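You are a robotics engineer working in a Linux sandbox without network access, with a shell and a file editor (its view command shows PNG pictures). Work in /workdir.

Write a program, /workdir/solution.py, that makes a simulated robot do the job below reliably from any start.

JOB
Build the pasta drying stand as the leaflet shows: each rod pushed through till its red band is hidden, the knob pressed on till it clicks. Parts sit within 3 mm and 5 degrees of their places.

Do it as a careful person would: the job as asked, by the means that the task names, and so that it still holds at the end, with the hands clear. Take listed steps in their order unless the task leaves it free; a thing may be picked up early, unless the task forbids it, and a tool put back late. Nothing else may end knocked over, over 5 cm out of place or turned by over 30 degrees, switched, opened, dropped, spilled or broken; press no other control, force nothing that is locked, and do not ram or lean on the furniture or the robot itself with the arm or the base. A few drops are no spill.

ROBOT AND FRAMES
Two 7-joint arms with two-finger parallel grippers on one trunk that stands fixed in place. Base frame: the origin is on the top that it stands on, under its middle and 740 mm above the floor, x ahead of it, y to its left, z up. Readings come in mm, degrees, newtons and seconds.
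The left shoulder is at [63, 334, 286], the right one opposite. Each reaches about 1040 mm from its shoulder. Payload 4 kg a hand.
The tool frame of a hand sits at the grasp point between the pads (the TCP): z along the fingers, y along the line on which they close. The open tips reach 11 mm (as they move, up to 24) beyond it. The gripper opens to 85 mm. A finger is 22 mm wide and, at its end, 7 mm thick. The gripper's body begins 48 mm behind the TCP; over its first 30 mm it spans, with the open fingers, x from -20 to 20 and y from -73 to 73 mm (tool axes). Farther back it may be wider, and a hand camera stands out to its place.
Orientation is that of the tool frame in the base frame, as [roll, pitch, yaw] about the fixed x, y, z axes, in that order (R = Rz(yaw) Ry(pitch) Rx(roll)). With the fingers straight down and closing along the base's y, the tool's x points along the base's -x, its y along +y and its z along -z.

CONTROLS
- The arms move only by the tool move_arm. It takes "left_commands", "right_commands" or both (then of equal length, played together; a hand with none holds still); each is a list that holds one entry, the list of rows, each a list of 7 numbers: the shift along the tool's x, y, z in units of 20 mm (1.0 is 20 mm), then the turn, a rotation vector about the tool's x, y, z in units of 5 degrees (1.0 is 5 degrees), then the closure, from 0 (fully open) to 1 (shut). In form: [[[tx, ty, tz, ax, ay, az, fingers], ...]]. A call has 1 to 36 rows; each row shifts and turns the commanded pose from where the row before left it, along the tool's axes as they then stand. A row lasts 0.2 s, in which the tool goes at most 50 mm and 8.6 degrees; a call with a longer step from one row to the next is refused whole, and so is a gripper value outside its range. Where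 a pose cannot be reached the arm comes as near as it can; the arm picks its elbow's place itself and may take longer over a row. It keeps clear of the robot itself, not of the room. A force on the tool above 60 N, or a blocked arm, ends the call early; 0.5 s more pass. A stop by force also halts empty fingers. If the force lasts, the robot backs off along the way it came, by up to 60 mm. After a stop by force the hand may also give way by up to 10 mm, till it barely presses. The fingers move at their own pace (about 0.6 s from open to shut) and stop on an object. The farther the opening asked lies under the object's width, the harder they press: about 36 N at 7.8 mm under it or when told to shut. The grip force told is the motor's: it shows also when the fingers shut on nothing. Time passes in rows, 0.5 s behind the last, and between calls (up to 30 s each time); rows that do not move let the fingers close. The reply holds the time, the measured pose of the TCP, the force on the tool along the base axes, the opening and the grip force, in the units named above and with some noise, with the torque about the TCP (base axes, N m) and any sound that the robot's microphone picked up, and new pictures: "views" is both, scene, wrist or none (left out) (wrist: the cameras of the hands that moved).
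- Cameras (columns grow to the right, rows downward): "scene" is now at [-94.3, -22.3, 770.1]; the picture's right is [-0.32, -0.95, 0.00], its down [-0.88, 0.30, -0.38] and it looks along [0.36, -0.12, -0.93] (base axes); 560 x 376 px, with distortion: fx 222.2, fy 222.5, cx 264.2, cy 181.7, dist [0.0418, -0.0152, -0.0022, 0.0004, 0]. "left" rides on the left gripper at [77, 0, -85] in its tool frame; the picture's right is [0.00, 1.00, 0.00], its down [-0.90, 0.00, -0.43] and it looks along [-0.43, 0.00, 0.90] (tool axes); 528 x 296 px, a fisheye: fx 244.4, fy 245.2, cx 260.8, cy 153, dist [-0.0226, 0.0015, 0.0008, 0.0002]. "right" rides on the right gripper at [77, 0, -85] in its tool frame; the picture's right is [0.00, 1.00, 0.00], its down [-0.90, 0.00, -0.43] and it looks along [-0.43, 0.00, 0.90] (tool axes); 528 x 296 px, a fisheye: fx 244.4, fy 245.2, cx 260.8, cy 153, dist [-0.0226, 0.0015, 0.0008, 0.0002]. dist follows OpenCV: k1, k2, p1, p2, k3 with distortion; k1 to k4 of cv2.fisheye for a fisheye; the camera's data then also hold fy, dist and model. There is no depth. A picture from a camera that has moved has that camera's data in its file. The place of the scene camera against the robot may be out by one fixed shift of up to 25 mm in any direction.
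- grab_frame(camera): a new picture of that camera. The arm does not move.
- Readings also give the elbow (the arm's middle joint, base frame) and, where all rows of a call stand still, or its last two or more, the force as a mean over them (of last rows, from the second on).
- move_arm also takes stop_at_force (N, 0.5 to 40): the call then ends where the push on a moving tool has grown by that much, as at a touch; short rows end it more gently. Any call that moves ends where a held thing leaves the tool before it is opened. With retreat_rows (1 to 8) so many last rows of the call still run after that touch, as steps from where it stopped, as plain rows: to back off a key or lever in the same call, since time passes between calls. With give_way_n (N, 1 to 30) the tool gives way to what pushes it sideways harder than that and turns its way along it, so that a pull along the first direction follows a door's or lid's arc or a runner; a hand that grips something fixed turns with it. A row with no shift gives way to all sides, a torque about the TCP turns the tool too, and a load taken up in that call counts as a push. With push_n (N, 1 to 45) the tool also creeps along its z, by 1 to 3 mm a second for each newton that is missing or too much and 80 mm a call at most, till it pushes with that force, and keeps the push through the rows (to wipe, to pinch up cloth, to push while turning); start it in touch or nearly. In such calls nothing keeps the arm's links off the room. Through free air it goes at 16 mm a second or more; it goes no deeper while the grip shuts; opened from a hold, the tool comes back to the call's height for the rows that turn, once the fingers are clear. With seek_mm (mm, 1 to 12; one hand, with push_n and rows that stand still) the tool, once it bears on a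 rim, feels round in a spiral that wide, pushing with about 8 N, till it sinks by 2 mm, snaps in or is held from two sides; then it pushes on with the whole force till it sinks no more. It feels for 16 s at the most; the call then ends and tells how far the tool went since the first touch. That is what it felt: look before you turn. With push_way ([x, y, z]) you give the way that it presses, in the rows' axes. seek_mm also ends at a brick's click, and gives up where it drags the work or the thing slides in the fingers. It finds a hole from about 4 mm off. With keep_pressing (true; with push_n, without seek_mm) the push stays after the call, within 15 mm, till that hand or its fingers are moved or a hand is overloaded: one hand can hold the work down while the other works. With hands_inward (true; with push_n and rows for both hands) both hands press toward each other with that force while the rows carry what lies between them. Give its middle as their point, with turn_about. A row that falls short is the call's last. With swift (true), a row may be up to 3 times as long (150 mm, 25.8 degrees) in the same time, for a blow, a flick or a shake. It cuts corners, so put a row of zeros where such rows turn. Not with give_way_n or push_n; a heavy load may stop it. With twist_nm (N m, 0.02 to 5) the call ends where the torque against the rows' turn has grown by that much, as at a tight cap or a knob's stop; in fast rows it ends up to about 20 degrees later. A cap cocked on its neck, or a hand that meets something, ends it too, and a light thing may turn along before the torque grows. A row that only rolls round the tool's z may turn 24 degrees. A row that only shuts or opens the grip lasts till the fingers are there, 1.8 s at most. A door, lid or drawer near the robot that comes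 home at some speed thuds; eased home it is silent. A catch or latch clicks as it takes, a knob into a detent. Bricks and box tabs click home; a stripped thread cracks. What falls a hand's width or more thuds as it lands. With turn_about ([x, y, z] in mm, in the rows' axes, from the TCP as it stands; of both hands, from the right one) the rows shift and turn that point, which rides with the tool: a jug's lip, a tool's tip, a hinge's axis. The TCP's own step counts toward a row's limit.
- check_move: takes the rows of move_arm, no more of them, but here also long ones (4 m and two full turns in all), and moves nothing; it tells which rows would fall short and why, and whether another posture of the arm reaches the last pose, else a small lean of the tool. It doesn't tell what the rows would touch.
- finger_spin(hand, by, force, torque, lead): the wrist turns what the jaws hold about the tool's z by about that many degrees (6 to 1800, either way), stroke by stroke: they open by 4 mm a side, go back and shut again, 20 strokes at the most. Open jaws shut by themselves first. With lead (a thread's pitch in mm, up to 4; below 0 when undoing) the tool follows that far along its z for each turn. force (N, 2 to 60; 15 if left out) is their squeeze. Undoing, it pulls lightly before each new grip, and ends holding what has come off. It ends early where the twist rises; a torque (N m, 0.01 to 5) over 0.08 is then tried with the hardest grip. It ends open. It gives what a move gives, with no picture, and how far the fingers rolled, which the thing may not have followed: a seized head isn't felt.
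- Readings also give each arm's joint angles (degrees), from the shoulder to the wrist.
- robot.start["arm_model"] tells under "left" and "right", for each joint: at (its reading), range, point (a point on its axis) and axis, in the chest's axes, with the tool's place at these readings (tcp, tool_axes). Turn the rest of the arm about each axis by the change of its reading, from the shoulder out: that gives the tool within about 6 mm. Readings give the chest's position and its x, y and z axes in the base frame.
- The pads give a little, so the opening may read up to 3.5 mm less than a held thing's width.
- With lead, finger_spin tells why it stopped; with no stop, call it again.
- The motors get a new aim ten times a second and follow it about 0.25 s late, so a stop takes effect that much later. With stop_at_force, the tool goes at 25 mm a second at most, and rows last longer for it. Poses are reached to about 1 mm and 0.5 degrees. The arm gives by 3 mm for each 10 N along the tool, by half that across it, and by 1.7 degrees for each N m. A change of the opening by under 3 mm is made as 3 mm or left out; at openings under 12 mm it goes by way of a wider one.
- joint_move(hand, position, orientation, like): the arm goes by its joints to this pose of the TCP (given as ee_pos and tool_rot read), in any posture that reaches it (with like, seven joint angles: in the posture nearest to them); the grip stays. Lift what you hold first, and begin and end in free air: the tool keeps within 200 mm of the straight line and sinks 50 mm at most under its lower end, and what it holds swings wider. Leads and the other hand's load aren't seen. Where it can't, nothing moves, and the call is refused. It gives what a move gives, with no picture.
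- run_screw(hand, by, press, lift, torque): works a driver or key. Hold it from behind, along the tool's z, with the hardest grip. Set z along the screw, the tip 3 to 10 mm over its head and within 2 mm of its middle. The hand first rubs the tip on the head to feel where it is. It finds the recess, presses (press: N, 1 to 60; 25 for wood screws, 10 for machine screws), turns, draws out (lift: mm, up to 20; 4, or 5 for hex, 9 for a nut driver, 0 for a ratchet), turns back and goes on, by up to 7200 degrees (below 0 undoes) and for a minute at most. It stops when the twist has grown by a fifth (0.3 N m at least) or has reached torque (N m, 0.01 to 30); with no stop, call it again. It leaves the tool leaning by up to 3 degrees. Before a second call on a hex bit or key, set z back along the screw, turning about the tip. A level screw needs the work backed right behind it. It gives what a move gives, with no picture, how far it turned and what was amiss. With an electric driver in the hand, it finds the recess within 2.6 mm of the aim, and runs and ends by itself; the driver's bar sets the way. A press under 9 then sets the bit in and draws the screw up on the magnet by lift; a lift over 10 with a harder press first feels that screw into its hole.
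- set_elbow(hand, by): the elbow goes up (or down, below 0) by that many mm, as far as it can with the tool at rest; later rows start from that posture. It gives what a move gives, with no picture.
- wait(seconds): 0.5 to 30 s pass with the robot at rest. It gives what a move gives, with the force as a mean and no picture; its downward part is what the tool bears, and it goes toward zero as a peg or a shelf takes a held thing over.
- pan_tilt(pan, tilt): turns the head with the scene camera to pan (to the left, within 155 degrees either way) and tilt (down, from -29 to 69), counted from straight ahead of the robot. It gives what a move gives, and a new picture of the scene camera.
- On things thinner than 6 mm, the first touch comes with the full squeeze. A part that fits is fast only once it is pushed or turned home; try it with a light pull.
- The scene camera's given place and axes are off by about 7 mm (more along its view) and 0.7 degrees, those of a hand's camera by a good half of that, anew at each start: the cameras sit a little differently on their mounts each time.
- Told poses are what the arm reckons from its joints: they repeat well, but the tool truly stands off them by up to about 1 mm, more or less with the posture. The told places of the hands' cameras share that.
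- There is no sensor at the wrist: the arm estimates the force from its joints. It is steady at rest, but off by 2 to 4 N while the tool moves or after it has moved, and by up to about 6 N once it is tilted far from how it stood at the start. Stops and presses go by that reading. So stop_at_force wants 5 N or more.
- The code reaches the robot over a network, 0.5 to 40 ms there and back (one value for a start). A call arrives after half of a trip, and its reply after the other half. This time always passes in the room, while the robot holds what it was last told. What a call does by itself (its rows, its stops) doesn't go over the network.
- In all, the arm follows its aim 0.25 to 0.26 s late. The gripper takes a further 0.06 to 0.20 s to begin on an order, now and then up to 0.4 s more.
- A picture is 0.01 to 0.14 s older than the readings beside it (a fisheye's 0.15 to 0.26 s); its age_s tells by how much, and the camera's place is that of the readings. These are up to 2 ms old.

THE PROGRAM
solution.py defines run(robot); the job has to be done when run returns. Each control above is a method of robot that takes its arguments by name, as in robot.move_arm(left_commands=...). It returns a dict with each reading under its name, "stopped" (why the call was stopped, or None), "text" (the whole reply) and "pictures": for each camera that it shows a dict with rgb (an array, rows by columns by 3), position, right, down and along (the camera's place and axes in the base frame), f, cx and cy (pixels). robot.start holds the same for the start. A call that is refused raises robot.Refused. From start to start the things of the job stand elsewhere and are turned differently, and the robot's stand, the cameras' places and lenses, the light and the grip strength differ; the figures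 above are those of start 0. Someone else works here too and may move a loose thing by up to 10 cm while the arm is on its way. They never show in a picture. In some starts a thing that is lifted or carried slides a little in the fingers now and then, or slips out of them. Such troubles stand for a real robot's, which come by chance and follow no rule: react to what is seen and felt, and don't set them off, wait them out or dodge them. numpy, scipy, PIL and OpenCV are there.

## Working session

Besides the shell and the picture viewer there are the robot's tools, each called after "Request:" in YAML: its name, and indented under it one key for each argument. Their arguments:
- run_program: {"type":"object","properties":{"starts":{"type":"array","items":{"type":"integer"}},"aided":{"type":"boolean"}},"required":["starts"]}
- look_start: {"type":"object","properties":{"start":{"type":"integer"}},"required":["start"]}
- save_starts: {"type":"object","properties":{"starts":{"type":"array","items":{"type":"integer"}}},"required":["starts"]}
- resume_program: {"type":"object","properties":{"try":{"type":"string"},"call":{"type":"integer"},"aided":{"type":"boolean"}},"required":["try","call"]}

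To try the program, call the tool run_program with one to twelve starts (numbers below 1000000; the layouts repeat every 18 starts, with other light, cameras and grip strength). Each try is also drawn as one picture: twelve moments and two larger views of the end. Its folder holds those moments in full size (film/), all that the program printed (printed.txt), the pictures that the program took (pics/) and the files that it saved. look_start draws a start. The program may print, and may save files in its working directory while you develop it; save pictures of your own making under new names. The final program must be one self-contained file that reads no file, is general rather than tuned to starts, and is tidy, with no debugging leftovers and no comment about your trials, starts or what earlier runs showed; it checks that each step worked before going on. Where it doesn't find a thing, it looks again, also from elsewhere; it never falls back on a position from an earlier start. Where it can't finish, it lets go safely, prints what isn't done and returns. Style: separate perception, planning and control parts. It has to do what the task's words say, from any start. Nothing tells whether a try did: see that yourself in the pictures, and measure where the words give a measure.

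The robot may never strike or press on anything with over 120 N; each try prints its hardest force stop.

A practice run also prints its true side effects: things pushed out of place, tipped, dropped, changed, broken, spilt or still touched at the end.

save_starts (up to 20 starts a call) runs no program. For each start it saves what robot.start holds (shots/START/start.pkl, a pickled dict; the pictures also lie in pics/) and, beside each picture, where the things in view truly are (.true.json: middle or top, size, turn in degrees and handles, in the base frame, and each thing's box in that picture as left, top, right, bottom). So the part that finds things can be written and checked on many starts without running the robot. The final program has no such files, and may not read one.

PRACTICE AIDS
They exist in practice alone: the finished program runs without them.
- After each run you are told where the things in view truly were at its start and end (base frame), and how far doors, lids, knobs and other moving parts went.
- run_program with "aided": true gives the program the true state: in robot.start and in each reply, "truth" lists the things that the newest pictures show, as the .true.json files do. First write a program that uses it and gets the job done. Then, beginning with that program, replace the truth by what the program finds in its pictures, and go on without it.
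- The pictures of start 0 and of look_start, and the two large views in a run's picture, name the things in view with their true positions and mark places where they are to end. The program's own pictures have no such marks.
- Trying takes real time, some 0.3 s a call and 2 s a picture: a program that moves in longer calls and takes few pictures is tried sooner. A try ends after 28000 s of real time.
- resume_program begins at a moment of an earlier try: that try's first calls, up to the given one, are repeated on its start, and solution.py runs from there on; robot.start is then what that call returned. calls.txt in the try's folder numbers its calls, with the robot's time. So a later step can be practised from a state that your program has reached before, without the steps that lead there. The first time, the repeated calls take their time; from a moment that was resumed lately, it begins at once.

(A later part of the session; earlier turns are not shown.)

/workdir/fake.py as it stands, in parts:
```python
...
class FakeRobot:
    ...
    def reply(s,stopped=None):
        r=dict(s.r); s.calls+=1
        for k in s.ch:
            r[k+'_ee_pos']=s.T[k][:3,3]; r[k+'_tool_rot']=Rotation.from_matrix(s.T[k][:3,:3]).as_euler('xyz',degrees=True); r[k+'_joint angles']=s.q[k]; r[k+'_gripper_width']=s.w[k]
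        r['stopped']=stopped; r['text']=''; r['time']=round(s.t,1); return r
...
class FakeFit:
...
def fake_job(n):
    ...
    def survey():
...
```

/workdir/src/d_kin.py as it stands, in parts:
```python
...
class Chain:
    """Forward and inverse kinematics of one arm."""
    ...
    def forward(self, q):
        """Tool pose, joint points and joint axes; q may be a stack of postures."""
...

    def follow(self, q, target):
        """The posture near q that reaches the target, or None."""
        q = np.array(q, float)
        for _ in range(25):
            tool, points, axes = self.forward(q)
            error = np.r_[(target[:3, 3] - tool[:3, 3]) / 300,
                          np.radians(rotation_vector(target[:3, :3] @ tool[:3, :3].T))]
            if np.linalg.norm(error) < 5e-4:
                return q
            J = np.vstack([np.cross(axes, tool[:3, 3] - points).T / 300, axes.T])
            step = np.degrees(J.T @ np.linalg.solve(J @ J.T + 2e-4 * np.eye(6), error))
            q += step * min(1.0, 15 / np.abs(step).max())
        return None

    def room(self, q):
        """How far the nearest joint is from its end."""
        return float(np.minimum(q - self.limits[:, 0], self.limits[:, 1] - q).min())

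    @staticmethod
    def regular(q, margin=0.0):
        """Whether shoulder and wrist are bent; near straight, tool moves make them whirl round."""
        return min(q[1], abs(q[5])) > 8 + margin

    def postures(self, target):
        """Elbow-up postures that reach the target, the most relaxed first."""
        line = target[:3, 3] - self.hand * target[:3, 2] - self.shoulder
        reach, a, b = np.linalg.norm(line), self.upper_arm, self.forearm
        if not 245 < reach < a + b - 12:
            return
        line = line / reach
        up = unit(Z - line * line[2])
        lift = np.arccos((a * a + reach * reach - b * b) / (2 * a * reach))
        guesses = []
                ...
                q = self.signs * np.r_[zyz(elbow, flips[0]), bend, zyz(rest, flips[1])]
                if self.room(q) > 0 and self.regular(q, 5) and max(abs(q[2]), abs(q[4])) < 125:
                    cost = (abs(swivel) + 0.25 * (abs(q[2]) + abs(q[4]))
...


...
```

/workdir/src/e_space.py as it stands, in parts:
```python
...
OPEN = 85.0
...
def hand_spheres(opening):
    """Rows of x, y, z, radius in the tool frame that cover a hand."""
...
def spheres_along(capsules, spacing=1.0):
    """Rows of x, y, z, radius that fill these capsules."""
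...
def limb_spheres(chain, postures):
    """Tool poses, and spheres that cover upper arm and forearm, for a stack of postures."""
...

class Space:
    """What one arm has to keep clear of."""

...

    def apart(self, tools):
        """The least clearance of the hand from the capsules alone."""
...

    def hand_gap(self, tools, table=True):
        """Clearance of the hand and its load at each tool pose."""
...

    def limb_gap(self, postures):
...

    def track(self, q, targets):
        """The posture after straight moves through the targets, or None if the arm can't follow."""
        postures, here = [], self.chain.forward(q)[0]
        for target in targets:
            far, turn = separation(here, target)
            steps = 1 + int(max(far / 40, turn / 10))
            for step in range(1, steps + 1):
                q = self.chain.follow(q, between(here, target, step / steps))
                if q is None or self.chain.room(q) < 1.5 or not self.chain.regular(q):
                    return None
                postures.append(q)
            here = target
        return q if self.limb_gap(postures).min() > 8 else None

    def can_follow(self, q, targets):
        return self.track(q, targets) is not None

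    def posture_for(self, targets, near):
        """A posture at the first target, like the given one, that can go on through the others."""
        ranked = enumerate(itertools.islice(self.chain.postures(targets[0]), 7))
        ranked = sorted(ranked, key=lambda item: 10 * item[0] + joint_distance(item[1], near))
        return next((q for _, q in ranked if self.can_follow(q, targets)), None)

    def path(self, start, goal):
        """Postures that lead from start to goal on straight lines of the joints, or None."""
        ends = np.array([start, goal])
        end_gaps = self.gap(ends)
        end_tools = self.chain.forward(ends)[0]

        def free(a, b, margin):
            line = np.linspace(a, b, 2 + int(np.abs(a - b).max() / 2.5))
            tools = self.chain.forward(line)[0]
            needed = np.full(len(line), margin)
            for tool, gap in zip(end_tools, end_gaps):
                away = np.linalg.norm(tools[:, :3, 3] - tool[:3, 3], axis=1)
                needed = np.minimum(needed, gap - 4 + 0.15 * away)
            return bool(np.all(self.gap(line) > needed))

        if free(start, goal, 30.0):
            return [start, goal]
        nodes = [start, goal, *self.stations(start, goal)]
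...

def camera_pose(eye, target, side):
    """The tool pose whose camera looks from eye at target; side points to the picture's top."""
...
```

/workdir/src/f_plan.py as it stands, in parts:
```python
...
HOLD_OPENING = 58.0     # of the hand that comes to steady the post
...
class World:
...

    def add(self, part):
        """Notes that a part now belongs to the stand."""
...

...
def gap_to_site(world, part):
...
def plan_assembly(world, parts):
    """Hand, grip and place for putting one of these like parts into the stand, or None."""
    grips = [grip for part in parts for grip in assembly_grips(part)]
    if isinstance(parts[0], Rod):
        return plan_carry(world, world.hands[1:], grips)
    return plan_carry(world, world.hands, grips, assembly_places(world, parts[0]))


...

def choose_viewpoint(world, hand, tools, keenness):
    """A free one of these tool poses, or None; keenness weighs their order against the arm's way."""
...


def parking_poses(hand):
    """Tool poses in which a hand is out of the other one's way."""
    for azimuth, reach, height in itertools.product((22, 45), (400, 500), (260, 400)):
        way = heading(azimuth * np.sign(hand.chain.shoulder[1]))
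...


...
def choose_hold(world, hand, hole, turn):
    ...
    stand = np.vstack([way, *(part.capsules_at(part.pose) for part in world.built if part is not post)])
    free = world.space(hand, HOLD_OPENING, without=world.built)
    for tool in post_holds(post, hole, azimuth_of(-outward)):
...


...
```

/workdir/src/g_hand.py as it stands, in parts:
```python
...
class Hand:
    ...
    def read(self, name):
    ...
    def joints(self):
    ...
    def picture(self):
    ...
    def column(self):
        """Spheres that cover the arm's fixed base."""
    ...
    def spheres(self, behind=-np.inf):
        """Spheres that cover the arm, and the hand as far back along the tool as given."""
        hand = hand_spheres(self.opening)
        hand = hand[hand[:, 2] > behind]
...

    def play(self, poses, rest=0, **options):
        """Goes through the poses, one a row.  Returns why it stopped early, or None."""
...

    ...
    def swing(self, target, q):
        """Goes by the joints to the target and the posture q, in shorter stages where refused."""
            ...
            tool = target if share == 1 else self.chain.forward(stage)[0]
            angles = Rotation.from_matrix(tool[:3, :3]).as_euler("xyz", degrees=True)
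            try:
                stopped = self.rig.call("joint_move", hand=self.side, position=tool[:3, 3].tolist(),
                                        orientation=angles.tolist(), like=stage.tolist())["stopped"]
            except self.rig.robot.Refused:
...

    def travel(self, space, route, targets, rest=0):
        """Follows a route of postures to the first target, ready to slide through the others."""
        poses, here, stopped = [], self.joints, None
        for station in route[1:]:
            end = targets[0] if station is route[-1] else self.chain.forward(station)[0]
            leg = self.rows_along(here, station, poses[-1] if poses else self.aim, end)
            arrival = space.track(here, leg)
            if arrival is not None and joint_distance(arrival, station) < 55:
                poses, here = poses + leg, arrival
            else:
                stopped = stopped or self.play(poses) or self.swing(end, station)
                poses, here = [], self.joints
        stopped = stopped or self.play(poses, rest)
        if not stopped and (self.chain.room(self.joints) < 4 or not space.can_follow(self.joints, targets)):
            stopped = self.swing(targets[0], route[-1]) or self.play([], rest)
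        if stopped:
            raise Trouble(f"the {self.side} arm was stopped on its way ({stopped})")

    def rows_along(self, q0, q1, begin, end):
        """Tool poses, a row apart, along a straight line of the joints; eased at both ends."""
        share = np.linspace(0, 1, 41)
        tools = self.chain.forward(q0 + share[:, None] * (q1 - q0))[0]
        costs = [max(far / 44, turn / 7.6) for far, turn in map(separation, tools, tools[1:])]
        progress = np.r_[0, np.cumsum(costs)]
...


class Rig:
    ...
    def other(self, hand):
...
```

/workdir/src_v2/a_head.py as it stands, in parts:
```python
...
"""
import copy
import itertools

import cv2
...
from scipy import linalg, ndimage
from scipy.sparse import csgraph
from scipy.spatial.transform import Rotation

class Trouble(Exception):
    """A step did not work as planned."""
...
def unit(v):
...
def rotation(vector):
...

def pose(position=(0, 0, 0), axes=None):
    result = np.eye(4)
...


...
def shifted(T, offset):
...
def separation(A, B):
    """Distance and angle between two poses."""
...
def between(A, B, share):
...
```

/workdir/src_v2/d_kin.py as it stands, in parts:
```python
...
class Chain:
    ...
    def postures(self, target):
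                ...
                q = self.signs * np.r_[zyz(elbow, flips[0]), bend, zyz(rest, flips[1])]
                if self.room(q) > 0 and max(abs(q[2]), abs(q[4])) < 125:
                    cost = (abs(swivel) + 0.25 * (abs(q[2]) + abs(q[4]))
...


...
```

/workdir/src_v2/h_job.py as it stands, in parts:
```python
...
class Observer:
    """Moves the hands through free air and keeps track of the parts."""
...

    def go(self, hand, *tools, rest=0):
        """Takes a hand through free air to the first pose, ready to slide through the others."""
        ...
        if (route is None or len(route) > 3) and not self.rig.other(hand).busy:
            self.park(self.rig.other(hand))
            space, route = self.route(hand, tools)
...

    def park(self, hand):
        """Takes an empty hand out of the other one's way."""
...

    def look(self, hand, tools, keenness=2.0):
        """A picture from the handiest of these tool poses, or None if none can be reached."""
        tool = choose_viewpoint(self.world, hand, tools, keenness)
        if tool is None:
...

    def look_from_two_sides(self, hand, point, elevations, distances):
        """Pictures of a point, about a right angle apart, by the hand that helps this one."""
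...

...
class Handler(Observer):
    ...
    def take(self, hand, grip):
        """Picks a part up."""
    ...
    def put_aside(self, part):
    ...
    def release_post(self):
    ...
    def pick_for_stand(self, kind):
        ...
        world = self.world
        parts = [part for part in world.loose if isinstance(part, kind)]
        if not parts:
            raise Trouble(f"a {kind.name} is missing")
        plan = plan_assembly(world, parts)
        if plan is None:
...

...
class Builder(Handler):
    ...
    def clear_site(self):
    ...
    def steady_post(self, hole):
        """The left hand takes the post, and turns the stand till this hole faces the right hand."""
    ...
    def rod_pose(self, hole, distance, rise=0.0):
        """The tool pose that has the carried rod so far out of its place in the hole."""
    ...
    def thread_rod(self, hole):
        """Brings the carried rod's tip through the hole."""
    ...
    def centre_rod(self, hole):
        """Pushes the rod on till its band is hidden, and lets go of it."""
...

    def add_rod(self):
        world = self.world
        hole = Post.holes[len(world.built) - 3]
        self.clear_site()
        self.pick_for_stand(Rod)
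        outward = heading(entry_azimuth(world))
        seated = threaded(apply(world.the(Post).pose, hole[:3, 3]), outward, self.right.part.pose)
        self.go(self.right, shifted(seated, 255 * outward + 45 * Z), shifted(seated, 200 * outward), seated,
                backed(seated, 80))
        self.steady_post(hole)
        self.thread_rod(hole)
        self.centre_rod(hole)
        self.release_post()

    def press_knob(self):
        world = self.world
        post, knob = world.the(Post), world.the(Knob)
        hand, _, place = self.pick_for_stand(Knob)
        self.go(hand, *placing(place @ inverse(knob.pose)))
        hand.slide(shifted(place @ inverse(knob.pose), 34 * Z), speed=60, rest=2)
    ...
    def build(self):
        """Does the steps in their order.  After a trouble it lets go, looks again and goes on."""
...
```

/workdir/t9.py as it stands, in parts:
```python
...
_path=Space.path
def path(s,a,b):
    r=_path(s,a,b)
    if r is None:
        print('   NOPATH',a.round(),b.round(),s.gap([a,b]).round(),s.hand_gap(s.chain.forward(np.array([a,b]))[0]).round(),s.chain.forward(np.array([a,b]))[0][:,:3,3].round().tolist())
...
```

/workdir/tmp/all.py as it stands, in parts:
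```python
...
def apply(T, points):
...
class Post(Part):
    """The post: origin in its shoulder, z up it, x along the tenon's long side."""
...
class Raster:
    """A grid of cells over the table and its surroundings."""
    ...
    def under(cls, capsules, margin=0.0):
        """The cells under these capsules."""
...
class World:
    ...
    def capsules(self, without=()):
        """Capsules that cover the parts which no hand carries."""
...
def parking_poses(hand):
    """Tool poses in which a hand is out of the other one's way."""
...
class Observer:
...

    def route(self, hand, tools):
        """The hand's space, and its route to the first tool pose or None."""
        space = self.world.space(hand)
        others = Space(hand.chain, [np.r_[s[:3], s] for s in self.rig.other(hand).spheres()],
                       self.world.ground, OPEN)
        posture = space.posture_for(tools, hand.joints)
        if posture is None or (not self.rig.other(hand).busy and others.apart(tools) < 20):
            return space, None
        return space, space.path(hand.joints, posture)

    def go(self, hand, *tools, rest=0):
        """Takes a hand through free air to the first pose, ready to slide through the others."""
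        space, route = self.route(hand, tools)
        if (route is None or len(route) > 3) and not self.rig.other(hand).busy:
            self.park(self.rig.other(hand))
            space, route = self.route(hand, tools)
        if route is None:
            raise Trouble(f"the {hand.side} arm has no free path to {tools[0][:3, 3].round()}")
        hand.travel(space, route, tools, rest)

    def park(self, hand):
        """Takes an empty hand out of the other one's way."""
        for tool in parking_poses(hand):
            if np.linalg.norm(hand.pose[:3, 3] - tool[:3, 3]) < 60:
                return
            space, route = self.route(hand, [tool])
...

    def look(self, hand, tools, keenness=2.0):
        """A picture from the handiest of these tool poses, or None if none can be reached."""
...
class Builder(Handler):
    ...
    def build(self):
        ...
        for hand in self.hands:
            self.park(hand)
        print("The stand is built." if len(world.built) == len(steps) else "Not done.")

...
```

```bash
cd /workdir && python3 - <<'E'
def sub(f,a,b,n=1):
    s=open(f).read(); assert s.count(a)>=1,(f,a); open(f,'w').write(s.replace(a,b) if n==0 else s.replace(a,b,n))
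def cut(f,a,b,new):
    s=open(f).read(); i=s.index(a); j=s.index(b,i) if b else len(s); open(f,'w').write(s[:i]+new+s[j:])
K='src/d_kin.py'; S='src/e_space.py'; H='src/g_hand.py'; P='src/f_plan.py'; J='src/h_job.py'
sub(K,"if self.room(q) > 0 and self.regular(q, 5) and max","if self.room(q) > 0 and max")
sub(K,"def regular(q, margin=0.0):","def regular(q):"); sub(K,"> 8 + margin","> 8")
sub(K,"from","from",1) if False else None
cut(S,"    def track(self, q, targets):","def camera_pose",'''    def track(self, q, targets):
        """The posture after straight moves through the targets, or None if the arm can't follow."""
        postures, here = [q], self.chain.forward(q)[0]
        for target in targets:
            far, turn = separation(here, target)
            steps = 1 + int(max(far / 40, turn / 10))
            for step in range(1, steps + 1):
                q = self.chain.follow(q, between(here, target, step / steps))
                if q is None or self.chain.room(q) < 1.5 or not self.chain.regular(q):
                    return None
                postures.append(q)
            here = target
        return q if self.limb_gap(postures).min() > 8 else None

    def can_follow(self, q, targets):
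        return self.track(q, targets) is not None

    def posture_for(self, targets, near):
        """A posture at the first target, like the given one, that can go on through the others."""
        ranked = enumerate(itertools.islice(self.chain.postures(targets[0]), 7))
        ranked = sorted(ranked, key=lambda item: 10 * item[0] + joint_distance(item[1], near))
        return next((q for _, q in ranked if self.can_follow(q, targets[1:])), None)

    def path(self, start, goal):
        """Postures that lead from start to goal on straight lines of the joints, or None."""
        end_gaps = self.gap([start, goal])
        end_tools = self.chain.forward([start, goal])[0]

        def advance(a, b, margin):
            """How far the arm gets from a toward b: b itself if the way is free."""
            line = np.linspace(a, b, 2 + int(np.abs(a - b).max() / 2.5))
            tools = self.chain.forward(line)[0]
            needed = np.full(len(line), margin)
            for tool, gap in zip(end_tools, end_gaps):
                away = np.linalg.norm(tools[:, :3, 3] - tool[:3, 3], axis=1)
                needed = np.minimum(needed, gap - 4 + 0.15 * away)
            free = self.gap(line) > needed
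            return b if free.all() else line[max(free.argmin() - 2, 0)]

        for margin, tries in ((30.0, 60), (14.0, 240)) if end_gaps[1] > 4 else ():
            route = join_trees(start, goal, itertools.islice(self.stations(start, goal), tries),
                               functools.partial(advance, margin=margin))
            if route:
                return route
        return None

    def stations(self, start, goal):
        """Yields postures that a path may lead through: the likely ones first, then random ones."""
        yield goal
        for rise, outward, back in ((0, 0, 110), (110, 0, 0), (230, 0, 0), (60, 120, 0), (220, 120, 0)):
            for q in (start, goal):
                tool = self.chain.forward(q)[0]
                way = unit((tool[:3, 3] - self.chain.shoulder) * [1, 1, 0])
                q = self.chain.follow(q, shifted(tool, rise * Z + outward * way - back * tool[:3, 2]))
                if q is not None and self.chain.room(q) > 3:
                    yield q
        chance = np.random.default_rng(0)
        while True:
            q = start + chance.random() * (goal - start) + chance.normal(0, [22, 18, 12, 28, 22, 22, 45])
            x, y, z = self.chain.forward(q)[0][:3, 3]
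            if self.chain.room(q) > 3 and q[1] > -15 and 40 < x < 680 and abs(y) < 830 and 90 < z < 640:
                yield q


def joint_distance(a, b):
    return np.linalg.norm((a - b) * [1, 1, 0.7, 1, 0.5, 0.7, 0.5], axis=-1)


def join_trees(start, goal, stations, advance):
    """Grows a tree of routes from either end, toward one station after the other, till they meet."""
    trees = [[start]], [[goal]]
    for station in stations:
        branches = []
        for tree in trees:
            branch = min(tree, key=lambda branch: joint_distance(branch[-1], station))
            station = advance(branch[-1], aim := station)
            branches.append([*branch, station])
            tree.append(branches[-1])
        if station is aim:
            first, second = branches if branches[0][0] is start else branches[::-1]
            return straightened([*first, *second[-2::-1]], advance)
        trees = trees[::-1]
    return None


def straightened(route, advance):
    """The route without the stations that can be left out."""
    if len(route) < 3:
        return route
    onward = next((i for i in range(len(route) - 1, 1, -1) if advance(route[0], route[i]) is route[i]), 1)
    return [route[0], *straightened(route[onward:], advance)]


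''')
sub('src/a_head.py',"import copy\n","import copy\nimport functools\n"); sub('src/a_head.py',"from scipy.sparse import csgraph\n","")
cut(H,"    def travel(self","    def rows_along",'''    def travel(self, space, route, targets, rest=0):
        """Follows a route of postures to the first target, ready to slide through the others.

        A leg is made as rows of tool moves where these bring the arm to about the planned
        posture, and else by the joints.
        """
        poses, here, stopped = [], self.joints, None
        ends = [*self.chain.forward(route)[0][1:-1], targets[0]]
        for station, end in zip(route[1:], ends):
            leg = self.rows_along(here, station, poses[-1] if poses else self.aim, end)
            arrival = space.track(here, leg)
            if arrival is not None and joint_distance(arrival, station) < 55:
                poses, here = poses + leg, arrival
            else:
                stopped = stopped or self.play(poses) or self.swing(end, station)
                poses, here = [], self.joints
        stopped = stopped or self.play(poses, rest)
        if not stopped and (self.chain.room(self.joints) < 4 or not space.can_follow(self.joints, targets[1:])):
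            stopped = self.swing(targets[0], route[-1]) or self.play([], rest)
        if stopped:
            raise Trouble(f"the {self.side} arm was stopped on its way ({stopped})")

''')
# planning
cut(P,"def choose_viewpoint","def parking_poses",'''def rank_viewpoints(world, hand, tools, keenness):
    """The best few of these tool poses that are free; keenness weighs their order against the arm's way."""
    space = world.space(hand, alone=True)
    tools = np.array(list(tools)).reshape(-1, 4, 4)
    options = []
    for rank, tool in enumerate(tools[space.hand_gap(tools) > 22]):
        if len(options) > 3 and keenness * rank > min(cost for cost, _ in options):
            break
        q = next(hand.chain.postures(tool), None)
        if q is not None and space.limb_gap(q)[0] > 22:
            options.append((joint_distance(q, hand.joints) + 4 * max(0, 20 - hand.chain.room(q))
                            + 40 * (not hand.chain.regular(q)) + keenness * rank, tool))
    return [tool for _, tool in sorted(options, key=lambda option: option[0])[:4]]


''')
sub(P,"itertools.product((22, 45), (400, 500), (260, 400))","itertools.product((22, 45), (440, 520), (240, 380))")
cut(J,"    def go(self","    def park(",'''    def try_to_go(self, hand, *tools, rest=0):
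        """Takes a hand through free air to the first pose, ready to slide through the others."""
        space, route = self.route(hand, tools)
        if (route is None or len(route) > 3) and not self.rig.other(hand).busy:
            self.park(self.rig.other(hand), tools)
            space, route = self.route(hand, tools)
        if route:
            hand.travel(space, route, tools, rest)
        return bool(route)

    def go(self, hand, *tools, rest=0):
        if not self.try_to_go(hand, *tools, rest=rest):
            raise Trouble(f"the {hand.side} arm has no free path to {tools[0][:3, 3].round()}")

''')
sub(J,"self.park(self.rig.other(hand), tools)","self.park(self.rig.other(hand))")
cut(J,'''        tool = choose_viewpoint(''',"    def look_from_two",'''        for tool in rank_viewpoints(self.world, hand, tools, keenness):
            if self.try_to_go(hand, tool, rest=2):
                return hand.picture()
        return None

''')
cut(J,"    def add_rod(self):","    def press_knob",'''    def add_rod(self):
        world = self.world
        hole = Post.holes[len(world.built) - 3]
        self.clear_site()
        self.steady_post(hole)
        rods = world.loose_ones(Rod)
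        plan = plan_assembly(world, rods)
        if plan is None:
            self.release_post()
            self.put_aside(rods[len(world.tried) % len(rods)])
            return
        self.take(*plan[:2])
        self.go(self.right, *(self.rod_pose(hole, *place) for place in ((215, 42), (200, 0), (-8, 0), (0, 80))),
                rest=2)
        self.thread_rod(hole)
        self.centre_rod(hole)
        self.release_post()

''')
sub(P,'''    def add(self, part):''','''    def loose_ones(self, kind):
        parts = [part for part in self.loose if isinstance(part, kind)]
        if not parts:
            raise Trouble(f"a {kind.name} is missing")
        return parts

    def add(self, part):''')
sub(J,'''        parts = [part for part in world.loose if isinstance(part, kind)]
        if not parts:
            raise Trouble(f"a {kind.name} is missing")
''','''        parts = world.loose_ones(kind)
''')
sub(P,'''    if isinstance(parts[0], Rod):
        return plan_carry''','''    if isinstance(parts[0], Rod):
        for grip in grips:      # the rods next to the stand go first, before its fan grows over them
            grip.cost += 0.06 * gap_to_site(world, grip.part)
        return plan_carry''')
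E
sed -i 's/def path(s,a,b):/def path(s,a,b):\n    _t=time.time()/; s/    if r is None:/    if r and time.time()-_t>3: print("   slow",len(r),round(time.time()-_t))\n    if r is None:/' t9.py
export OMP_NUM_THREADS=1 OPENBLAS_NUM_THREADS=1; rm -f tmp/nopath*; (timeout 560 python3 t9.py 0 1 2 3 4 5 6 7 8 > tmp/fakeA.txt 2>&1 & timeout 560 python3 t9.py 9 10 11 12 13 14 15 16 17 > tmp/fakeB.txt 2>&1; wait); cat tmp/fakeA.txt tmp/fakeB.txt | grep -v "HEARD\|is built" | cut -c1-200 | head -70
```

```text
LAYOUT 0
   NOPATH [ 48.  45. -13.  81.  11.  55.  33.] [  1.  23.  33.  94. -13.  67.  13.] [ 52. -13.] [ 52. -13.] [[371.0, -121.0, 94.0], [468.0, 495.0, 240.0]]
At part 4 of 13: the left arm has no free path to [ 333. -191.  240.].
   NOPATH [ 50.  38. -25. 102.  21.  45.  70.] [  1.  23.  35. 100. -14.  62. -38.] [53. 35.] [53. 35.] [[244.0, 84.0, 90.0], [445.0, -499.0, 213.0]]
At part 4 of 13: the right arm has no free path to [ 445. -499.  213.].
   NOPATH [ 83.  20.  -4. 143. -46. -78.  13.] [  1.  23.  33.  94. -13.  67.  13.] [ 45. -13.] [ 45. -13.] [[307.0, -113.0, 373.0], [468.0, 495.0, 240.0]]
  time 781 calls 381 pics 159 swings 61 cpu 26
LAYOUT 1
At part 4 of 13: the left hand finds no hold on the post.
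   slow 3 3
  time 702 calls 347 pics 153 swings 44 cpu 30
LAYOUT 2
   NOPATH [-22.  -3.   0. 117.  -2.  62.  23.] [ 74.  29.  -0. 108.  -0.  43. -84.] [70. 55.] [195.  58.] [[329.0, -430.0, 270.0], [172.0, 71.0, 115.0]]
   NOPATH [ 39.  45. -32.  84.  26.  59. 131.] [-22.  21.   0.  93.  -0.  66.   0.] [ 73. -13.] [ 73. -13.] [[348.0, -116.0, 114.0], [468.0, 495.0, 240.0]]
   NOPATH [ -1.  37. -32.  81. -48.  90. 114.] [-22.  21.   0.  93.  -0.  66.   0.] [ 52. -13.] [ 52. -13.] [[359.0, -41.0, 398.0], [468.0, 495.0, 240.0]]
  time 661 calls 321 pics 143 swings 36 cpu 20
LAYOUT 3
   NOPATH [-22.  -3.   0. 117.  -2.  62.  23.] [ 68.  31.   0. 104.  -0.  45. -75.] [84.  9.] [197.  24.] [[329.0, -430.0, 270.0], [226.0, 77.0, 115.0]]
   NOPATH [ 29.  53. -63.  93.  51.  67. 110.] [-22.  21.   0.  93.  -0.  66.   0.] [ 73. -13.] [ 73. -13.] [[279.0, -106.0, 114.0], [468.0, 495.0, 240.0]]
At part 8 of 13: the right arm has no free path to [ 457. -349.  289.].
At part 8 of 13: the right arm has no free path to [ 457. -349.  289.].
At part 8 of 13: the right arm has no free path to [ 457. -349.  289.].
At part 8 of 13: the right arm has no free path to [ 457. -349.  289.].
At part 8 of 13: the right arm has no free path to [ 457. -349.  289.].
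   NOPATH [ 97.  16.  -5. 102.  47.  74.  66.] [  1.  23.  33.  94. -13.  67.  13.] [ 18. -13.] [ 18. -13.] [[201.0, -76.0, 320.0], [468.0, 495.0, 240.0]]
Not done.
  time 698 calls 339 pics 115 swings 68 cpu 22
LAYOUT 4
   NOPATH [-91.  35. -17.  98.  13.  48.  54.] [ 75.  23.  -0. 119.   0.  38. -58.] [34. 56.] [34. 56.] [[148.0, -787.0, 115.0], [152.0, 18.0, 115.0]]
At part 11 of 13: the right arm has no free path to [ 465. -380.  350.].
At part 11 of 13: the right arm has no free path to [ 465. -380.  351.].
At part 11 of 13: the right arm has no free path to [ 465. -380.  353.].
At part 11 of 13: the right arm has no free path to [ 465. -380.  350.].
At part 11 of 13: the right arm has no free path to [ 465. -380.  351.].
Not done.
  time 855 calls 420 pics 155 swings 76 cpu 22
LAYOUT 5
  time 613 calls 299 pics 139 swings 29 cpu 20
LAYOUT 6
At part 4 of 13: the left hand finds no hold on the post.
At part 11 of 13: the right arm has no free path to [ 465. -380.  349.].
At part 11 of 13: the right arm has no free path to [ 465. -380.  349.].
At part 11 of 13: the right arm has no free path to [ 465. -380.  349.].
At part 11 of 13: the right arm has no free path to [ 465. -380.  351.].
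At part 11 of 13: the right arm has no free path to [ 465. -380.  349.].
Not done.
  time 837 calls 417 pics 161 swings 68 cpu 20
LAYOUT 7
   NOPATH [-22.  21.   0.  93.  -0.  66.   0.] [ 74.  26.  -0. 113.   0.  41. -89.] [145.  33.] [215.  55.] [[468.0, -495.0, 240.0], [168.0, 44.0, 115.0]]
At part 7 of 13: the right arm has no free path to [ 444. -421.  269.].
At part 7 of 13: the right arm has no free path to [ 444. -421.  269.].
At part 7 of 13: the right arm has no free path to [ 444. -421.  269.].
At part 7 of 13: the right arm has no free path to [ 444. -421.  269.].
At part 7 of 13: the right arm has no free path to [ 444. -421.  269.].
Not done.
  time 675 calls 318 pics 107 swings 67 cpu 26
LAYOUT 8
At part 4 of 13: the left arm has no free path to [ 289. -211.  240.].
At part 10 of 13: the right arm has no free path to [ 393. -538.  329.].
At part 11 of 13: the right arm has no free path to [ 393. -538.  349.].
At part 12 of 13: the right arm has no free path to [ 390. -525.  372.].
At part 12 of 13: the right arm has no free path to [ 390. -525.  372.].
At part 12 of 13: the right arm has no free path to [ 390. -521.  373.].
At part 12 of 13: the right arm has no free path to [ 390. -525.  372.].
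At part 12 of 13: the right arm has no free path to [ 390. -521.  373.].
Not done.
  time 1145 calls 549 pics 193 swings 127 cpu 28
LAYOUT 9
   NOPATH [ 88.  35.   0. 102.  -0.  43. 104.] [ 27.  19.  34.  73. -11.  90. -47.] [53. 44.] [53. 44.] [[79.0, 124.0, 90.0], [504.0, -292.0, 373.0]]
At part 12 of 13: the right arm has no free path to [ 504. -292.  373.].
```

```bash
cd /workdir && python3 - <<'E'
def sub(f,a,b,n=1):
    s=open(f).read(); assert s.count(a)>=1,(f,a); open(f,'w').write(s.replace(a,b) if n==0 else s.replace(a,b,n))
def cut(f,a,b,new):
    s=open(f).read(); i=s.index(a); j=s.index(b,i) if b else len(s); open(f,'w').write(s[:i]+new+s[j:])
K='src/d_kin.py'; S='src/e_space.py'; H='src/g_hand.py'; P='src/f_plan.py'; J='src/h_job.py'
cut(K,"    @staticmethod\n    def regular","    def postures",'''    def agility(self, q):
        """How readily the tool moves in its worst direction; near 0, joints would whirl round."""
        return np.linalg.svd(self.jacobian(q)[1], compute_uv=False)[-1]

''')
sub(K,'''    def follow(self, q, target):''','''    def jacobian(self, q):
        """The tool pose, and the tool's shift (in units of 300 mm) and turn by each joint."""
        tool, points, axes = self.forward(q)
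        return tool, np.vstack([np.cross(axes, tool[:3, 3] - points).T / 300, axes.T])

    def follow(self, q, target):''')
sub(K,"            tool, points, axes = self.forward(q)\n","            tool, J = self.jacobian(q)\n")
sub(K,"            J = np.vstack([np.cross(axes, tool[:3, 3] - points).T / 300, axes.T])\n","")
sub(S," or not self.chain.regular(q):"," or self.chain.agility(q) < 0.17:")
sub(P,'''
                            + 40 * (not hand.chain.regular(q)) + keenness * rank, tool))''','''
                            + keenness * rank, tool))''')
E
python3 - <<'E'
exec(open('/workdir/dev.py').read())
c=Chain(pickle.load(open('/workdir/shots/0/start.pkl','rb')),'right')
for q in [(0,0,0,117,0,62,0),(0,0,30,117,0,62,0),(0,0,50,117,0,62,0),(0,0,70,117,0,62,0),(0,10,70,117,0,62,0),(0,10,90,117,0,62,0),(0,20,90,117,0,62,0),(0,40,0,97,0,50,0),(0,60,0,30,0,80,0),(0,60,0,20,0,80,0),(0,70,0,12,0,80,0),(0,40,0,90,0,3,0),(0,40,0,90,60,10,0),(0,40,0,90,90,15,0),(0,20,0,143,0,30,0),(137,-44,96.7,121,45.7,62,-63.7)]: print(q,round(c.agility(np.array(q,float)),2))
E
export OMP_NUM_THREADS=1 OPENBLAS_NUM_THREADS=1; rm -f tmp/nopath*; (timeout 560 python3 t9.py 0 1 2 3 4 5 6 7 8 > tmp/fakeA.txt 2>&1 & timeout 560 python3 t9.py 9 10 11 12 13 14 15 16 17 > tmp/fakeB.txt 2>&1; wait); cat tmp/fakeA.txt tmp/fakeB.txt | grep -v "HEARD\|is built\|NOPATH" | cut -c1-200 | head -70
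```

```text
(0, 0, 0, 117, 0, 62, 0) 0.39
(0, 0, 30, 117, 0, 62, 0) 0.34
(0, 0, 50, 117, 0, 62, 0) 0.27
(0, 0, 70, 117, 0, 62, 0) 0.15
(0, 10, 70, 117, 0, 62, 0) 0.22
(0, 10, 90, 117, 0, 62, 0) 0.13
(0, 20, 90, 117, 0, 62, 0) 0.24
(0, 40, 0, 97, 0, 50, 0) 0.41
(0, 60, 0, 30, 0, 80, 0) 0.17
(0, 60, 0, 20, 0, 80, 0) 0.11
(0, 70, 0, 12, 0, 80, 0) 0.07
(0, 40, 0, 90, 0, 3, 0) 0.26
(0, 40, 0, 90, 60, 10, 0) 0.12
(0, 40, 0, 90, 90, 15, 0) 0.09
(0, 20, 0, 143, 0, 30, 0) 0.31
(137, -44, 96.7, 121, 45.7, 62, -63.7) 0.44
/workdir/tmp/all.py:1931: UserWarning: Gimbal lock detected. Setting third angle to zero since it is not possible to uniquely determine all angles.
  hand.travel(space, route, tools, rest)
/workdir/tmp/all.py:1889: UserWarning: Gimbal lock detected. Setting third angle to zero since it is not possible to uniquely determine all angles.
  self.reading = getattr(self.robot, control)(**arguments)
LAYOUT 0
At part 4 of 13: the left arm has no free path to [ 333. -191.  240.].
At part 4 of 13: the right arm has no free path to [ 445. -499.  213.].
  time 734 calls 335 pics 159 swings 17 cpu 25
LAYOUT 1
At part 4 of 13: the left hand finds no hold on the post.
  time 694 calls 333 pics 153 swings 28 cpu 25
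LAYOUT 2
  time 610 calls 293 pics 143 swings 7 cpu 21
LAYOUT 3
  time 586 calls 284 pics 139 swings 10 cpu 24
LAYOUT 4
   slow 5 4
  time 626 calls 302 pics 143 swings 17 cpu 30
LAYOUT 5
  time 583 calls 280 pics 139 swings 6 cpu 21
LAYOUT 6
At part 4 of 13: the left hand finds no hold on the post.
  time 662 calls 311 pics 149 swings 19 cpu 26
LAYOUT 7
At part 13 of 13: the left arm has no free path to [ 327. -359.  110.].
  time 647 calls 304 pics 149 swings 9 cpu 24
LAYOUT 8
  time 597 calls 291 pics 143 swings 6 cpu 18
/workdir/tmp/all.py:1889: UserWarning: Gimbal lock detected. Setting third angle to zero since it is not possible to uniquely determine all angles.
  self.reading = getattr(self.robot, control)(**arguments)
LAYOUT 9
   slow 7 5
  time 700 calls 332 pics 153 swings 14 cpu 23
LAYOUT 10
   slow 5 3
  time 679 calls 323 pics 153 swings 6 cpu 30
LAYOUT 11
   slow 5 4
  time 585 calls 280 pics 139 swings 5 cpu 25
LAYOUT 12
At part 1 of 13: the left arm has no free path to [ 146. -226.  115.].
  time 628 calls 297 pics 149 swings 4 cpu 16
LAYOUT 13
   slow 6 3
  time 602 calls 292 pics 139 swings 16 cpu 21
LAYOUT 14
At part 4 of 13: the left arm has no free path to [ 236. -200.  236.].
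  time 653 calls 306 pics 153 swings 6 cpu 19
LAYOUT 15
  time 602 calls 289 pics 143 swings 3 cpu 18
LAYOUT 16
  time 625 calls 299 pics 147 swings 2 cpu 22
LAYOUT 17
At part 4 of 13: the left hand finds no hold on the post.
  time 696 calls 329 pics 153 swings 19 cpu 27
```

```bash
cd /workdir && cat > ed.py <<'E'
def sub(f,a,b,n=1):
    s=open(f).read(); assert s.count(a)>=1,(f,a); open(f,'w').write(s.replace(a,b) if n==0 else s.replace(a,b,n))
def cut(f,a,b,new):
    s=open(f).read(); i=s.index(a); j=s.index(b,i) if b else len(s); open(f,'w').write(s[:i]+new+s[j:])
A='src/a_head.py'; B='src/b_parts.py'; V='src/c1_view.py'; F='src/c2_fit.py'; D='src/c3_find.py'
K='src/d_kin.py'; S='src/e_space.py'; H='src/g_hand.py'; P='src/f_plan.py'; J='src/h_job.py'
E
python3 - <<'E'
exec(open('ed.py').read())
sub(S,"def track(self, q, targets):","def track(self, q, targets, agility=0.12):"); sub(S,"agility(q) < 0.17","agility(q) < agility")
sub(H,"space.track(here, leg)","space.track(here, leg, agility=0.2)")
sub(A,'''def pose(position''','''def roll_pitch_yaw(matrix):
    roll = np.degrees(np.arctan2(matrix[2, 1], matrix[2, 2]))
    rest = matrix @ rotation(-roll * X)
    return [float(roll), *np.degrees(np.arctan2([-rest[2, 0], -rest[0, 1]], [rest[2, 2], rest[1, 1]])).tolist()]


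def pose(position''')
sub(H,'''            angles = Rotation.from_matrix(tool[:3, :3]).as_euler("xyz", degrees=True)
''',''); sub(H,"orientation=angles.tolist(),","orientation=roll_pitch_yaw(tool[:3, :3]),")
sub(P,"free = world.space(hand, HOLD_OPENING, without=world.built)","free = world.space(hand, HOLD_OPENING, without=world.built, alone=True)")
sub('fake.py',"Rotation.from_matrix(s.T[k][:3,:3]).as_euler('xyz',degrees=True)","roll_pitch_yaw(s.T[k][:3,:3])")
E
cat > t10.py <<'E'
exec(open('t9.py').read().split("for n in")[0])
_go=Observer.go
def go(s,h,*t,**k):
    try: _go(s,h,*t,**k)
    except Trouble as e:
        o=s.rig.other(h); sp=s.world.space(h); others=Space(h.chain,[np.r_[x[:3],x] for x in o.spheres()],s.world.ground,OPEN)
        print('   GOFAIL',h.side,'other at',o.pose[:3,3].round(),o.joints.round(),'apart',round(others.apart(t)),'posture',sp.posture_for(t,h.joints),'alone',s.world.space(h,alone=True).posture_for(t,h.joints))
        for q in itertools.islice(h.chain.postures(t[0]),7): print('     ',q.round(),sp.limb_gap(q).round(),round(h.chain.agility(q),2))
        raise SystemExit
Observer.go=go
n=int(sys.argv[1]); job=fake_job(n); debug=lambda *a:None; job.build()
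E
export OMP_NUM_THREADS=1 OPENBLAS_NUM_THREADS=1; for n in 0 14 12 7; do echo L$n; python3 t10.py $n | cut -c1-220; done
```

```text
L0
   NOPATH [ 40.  48. -29.  81.  25.  57.  23.] [-22.  21.   0.  93.  -0.  66.   0.] [ 52. -13.] [ 52. -13.] [[371.0, -121.0, 94.0], [468.0, 495.0, 240.0]]
   GOFAIL left other at [ 468. -495.  240.] [-22.  21.   0.  93.  -0.  66.   0.] apart -62 posture None alone [ 82.74  61.05   0.03  38.98  42.91 106.35  61.11]
      [ 83.  61.   0.  39.  43. 106.  61.] [-65.] 0.23
      [ 88.  61.  17.  39.  30. 103.  66.] [-65.] 0.23
      [ 92.  63.  33.  40.  18. 101.  71.] [-65.] 0.23
      [ 78.  62. -17.  39.  56. 111.  57.] [-65.] 0.23
      [ 96.  65.  49.  40.   5. 100.  77.] [-65.] 0.22
      [  78.   62.  -17.   39. -124. -111. -123.] [-66.] 0.23
L14
   GOFAIL left other at [ 468. -495.  240.] [-26.  22.  -5.  93.   2.  66.  -2.] apart 18 posture [95.62 44.97  0.03 73.26 47.99 82.98 58.74] alone [95.62 44.97  0.03 73.26 47.99 82.98 58.74]
      [96. 45.  0. 73. 48. 83. 59.] [48.] 0.37
      [106.  46.  20.  74.  36.  76.  66.] [30.] 0.35
      [ 85.  47. -20.  73.  59.  91.  53.] [48.] 0.38
      [115.  49.  39.  74.  22.  71.  76.] [-20.] 0.35
      [  85.   47.  -20.   73. -121.  -91. -127.] [48.] 0.38
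      [122.  54.  57.  75.   8.  69.  86.] [-52.] 0.35
      [ 77.  51. -39.  72.  70. 100.  48.] [48.] 0.39
L12
   GOFAIL left other at [ 468. -495.  240.] [-22.  21.   0.  93.  -0.  66.   0.] apart 15 posture [81.01 44.23  0.01 77.01 -0.01 58.75 96.58] alone [81.01 44.23  0.01 77.01 -0.01 58.75 96.58]
      [81. 44.  0. 77. -0. 59. 97.] [31.] 0.36
      [ 70.  46. -20.  76.  17.  60.  84.] [31.] 0.36
      [ 92.  45.  21.  78. -17.  60. 109.] [31.] 0.36
      [ 61.  51. -39.  76.  33.  65.  74.] [31.] 0.35
      [102.  49.  40.  78. -32.  65. 120.] [31.] 0.35
      [ 55.  57. -56.  76.  47.  71.  65.] [31.] 0.36
      [109.  54.  57.  78. -46.  72. 129.] [-13.] 0.36
L7
   NOPATH [-16.  21.   8.  93.  -3.  66.   3.] [ 74.  26.  -0. 113.   0.  41. -89.] [147.  26.] [215.  52.] [[468.0, -495.0, 240.0], [168.0, 44.0, 115.0]]
   GOFAIL left other at [ 468. -495.  240.] [  7.  25.  43.  94. -18.  69.  17.] apart 1 posture None alone [ 76.07  64.21  -0.    38.19  19.11  69.52 110.86]
      [ 76.  64.  -0.  38.  19.  70. 111.] [-6.] 0.2
      [ 81.  64.  16.  39.   3.  68. 117.] [-11.] 0.2
      [ 72.  65. -16.  38.  35.  72. 106.] [-2.] 0.2
      [ 85.  66.  33.  39. -13.  69. 123.] [-16.] 0.2
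      [ 68.  67. -32.  37.  50.  76. 101.] [-2.] 0.21
      [ 89.  68.  48.  39. -29.  71. 129.] [-19.] 0.2
      [ 65.  70. -48.  37.  65.  80.  98.] [-2.] 0.21
```

```bash
cd /workdir && python3 - <<'E'
exec(open('ed.py').read())
cut(S,"    def apart(self","    def hand_gap","")
sub(S,'''class Space:''','''def arm_spheres(chain, q, opening, behind=-np.inf):
    """Spheres that cover an arm, and its hand as far back along the tool as given."""
    hand = hand_spheres(opening)
    hand = hand[hand[:, 2] > behind]
    tools, centres, radii = limb_spheres(chain, q[None])
    return np.vstack([np.column_stack([apply(tools[0], hand[:, :3]), hand[:, 3]]),
                      np.column_stack([centres[0], radii])])


def sphere_gap(some, others):
    return (np.linalg.norm(some[:, None, :3] - others[:, :3], axis=-1) - some[:, 3:] - others[:, 3]).min()


class Space:''')
cut(H,"        hand = hand_spheres(self.opening)","    def play(",'''        return np.vstack([arm_spheres(self.chain, self.joints, self.opening, behind), self.column()])

''')
sub(H,"Spheres that cover the arm, and the hand as far back along the tool as given.","Spheres that cover the whole arm, with the hand as far back along the tool as given.")
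cut(J,"    def route(self","    def go(self",'''    def route(self, hand, tools):
        """The hand's space, and its route to the first tool pose or None."""
        space = self.world.space(hand)
        posture = space.posture_for(tools, hand.joints)
        return space, None if posture is None else space.path(hand.joints, posture)

    def try_to_go(self, hand, *tools, rest=0):
        """Takes a hand through free air to the first pose, ready to slide through the others."""
        other = self.rig.other(hand)
        goal = self.world.space(hand, alone=True).posture_for(tools, hand.joints)
        if goal is None:
            return False
        stops = [goal, *(hand.chain.follow(goal, tool) for tool in tools[1:])]
        needed = np.vstack([arm_spheres(hand.chain, q, OPEN) for q in stops if q is not None])
        if not other.busy and sphere_gap(other.spheres(), needed) < 25:
            self.park(other, needed)
        space, route = self.route(hand, tools)
        if not other.busy and (route is None or len(route) > 3):
            self.park(other, np.vstack([needed, hand.spheres()]))
            space, route = self.route(hand, tools)
        if route:
            hand.travel(space, route, tools, rest)
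        return bool(route)

''')
cut(J,"    def park(self","    def look(self",'''    def park(self, hand, needed):
        """Takes an empty hand aside, clear of these spheres, which the other arm needs."""
        space = self.world.space(hand)
        options = [(tool, q) for tool in parking_poses(hand)
                   if (q := space.posture_for([tool], hand.joints)) is not None and space.gap(q)[0] > 30]
        options.sort(key=lambda option: -min(sphere_gap(arm_spheres(hand.chain, option[1], OPEN), needed), 45))
        for tool, q in options[:3]:
            if np.linalg.norm(hand.pose[:3, 3] - tool[:3, 3]) < 40:
                return
            if route := space.path(hand.joints, q):
                hand.travel(space, route, [tool])
                return

''')
sub(J,"            self.park(hand)\n","            self.park(hand, spheres_along(world.capsules()))\n")
sub(P,"itertools.product((22, 45), (440, 520), (240, 380))","itertools.product((22, 42, 60), (440, 520), (240, 380))")
E
sed -i 's/others=Space.*$/pass/; s/.apart.,round(others.apart(t)),//' t10.py
export OMP_NUM_THREADS=1 OPENBLAS_NUM_THREADS=1; rm -f tmp/nopath*; (timeout 560 python3 t9.py 0 1 2 3 4 5 6 7 8 > tmp/fakeA.txt 2>&1 & timeout 560 python3 t9.py 9 10 11 12 13 14 15 16 17 > tmp/fakeB.txt 2>&1; wait); cat tmp/fakeA.txt tmp/fakeB.txt | grep -v "HEARD\|is built" | cut -c1-200 | head -70
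```

```text
LAYOUT 0
At part 4 of 13: the left arm has no free path to [ 330. -194.  236.].
At part 4 of 13: the left arm has no free path to [ 330. -194.  236.].
At part 4 of 13: the left arm has no free path to [ 330. -194.  236.].
At part 4 of 13: the left arm has no free path to [ 330. -194.  236.].
At part 4 of 13: the left arm has no free path to [ 330. -194.  236.].
Not done.
  time 307 calls 112 pics 51 swings 19 cpu 15
LAYOUT 1
  time 639 calls 315 pics 147 swings 19 cpu 31
LAYOUT 2
   NOPATH [-19.  -3.   3. 117.  -2.  62.  23.] [ 74.  29.  -0. 108.  -0.  43. -84.] [70. 69.] [195.  69.] [[329.0, -430.0, 270.0], [172.0, 71.0, 115.0]]
  time 610 calls 293 pics 143 swings 7 cpu 29
LAYOUT 3
  time 580 calls 283 pics 139 swings 10 cpu 19
LAYOUT 4
   NOPATH [-95.  36. -24.  98.  18.  49.  49.] [ -68.  -34. -123.  118.  -38.   49.  -16.] [34. 37.] [34. 54.] [[148.0, -787.0, 115.0], [152.0, 18.0, 115.0]]
   slow 7 5
  time 635 calls 305 pics 143 swings 19 cpu 30
LAYOUT 5
  time 583 calls 280 pics 139 swings 6 cpu 23
LAYOUT 6
  time 627 calls 299 pics 143 swings 17 cpu 23
LAYOUT 7
   NOPATH [ 73.  68.  -2.  32.  20.  71. 113.] [ 21.  51. -37.  52. -39. 108. 103.] [31. 45.] [36. 45.] [[357.0, -365.0, 91.0], [287.0, -117.0, 423.0]]
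  time 611 calls 291 pics 143 swings 3 cpu 23
LAYOUT 8
  time 596 calls 293 pics 143 swings 9 cpu 15
```

```bash
cd /workdir && cat tmp/fakeB.txt | grep -v "HEARD\|is built" | cut -c1-200 | head -30; python3 t10.py 0 | cut -c1-200; cat > t11.py <<'E'
exec(open('fake.py').read().split("if __name__")[0])
import matplotlib
E
python3 - <<'E'
exec(open('/workdir/fake.py').read().split("if __name__")[0])
ims=[]
for n in (0,2,4,13):
    job=fake_job(n); job.survey(); g=job.world.ground
    im=np.zeros(Raster.SHAPE+(3,),np.uint8); im[g.top]=(60,110,60); im[g.bulky]=(90,90,90); im[g.to_upright==0]=(0,0,200); im[g.to_fixture==0]=(30,80,140); im[Raster.under(job.world.capsules())]=(140,220,240); im[Raster.under(BASES)]=255
    ims.append(im[::-1,::-1])
cv2.imwrite('tmp/m.png',np.vstack([np.hstack(ims[:2]),np.hstack(ims[2:])]))
E
```

```text
   GOFAIL left other at [ 320. -780.  380.] [-43.  31.  36.  54. -18.  99.  12.] posture None alone [ 82.74  61.05   0.03  38.98  42.91 106.35  61.11]
      [ 83.  61.   0.  39.  43. 106.  61.] [-45.] 0.23
      [ 88.  61.  17.  39.  30. 103.  66.] [-45.] 0.23
      [ 92.  63.  33.  40.  18. 101.  71.] [-45.] 0.23
      [ 78.  62. -17.  39.  56. 111.  57.] [-45.] 0.23
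      [ 96.  65.  49.  40.   5. 100.  77.] [-45.] 0.22
      [  78.   62.  -17.   39. -124. -111. -123.] [-45.] 0.23
```

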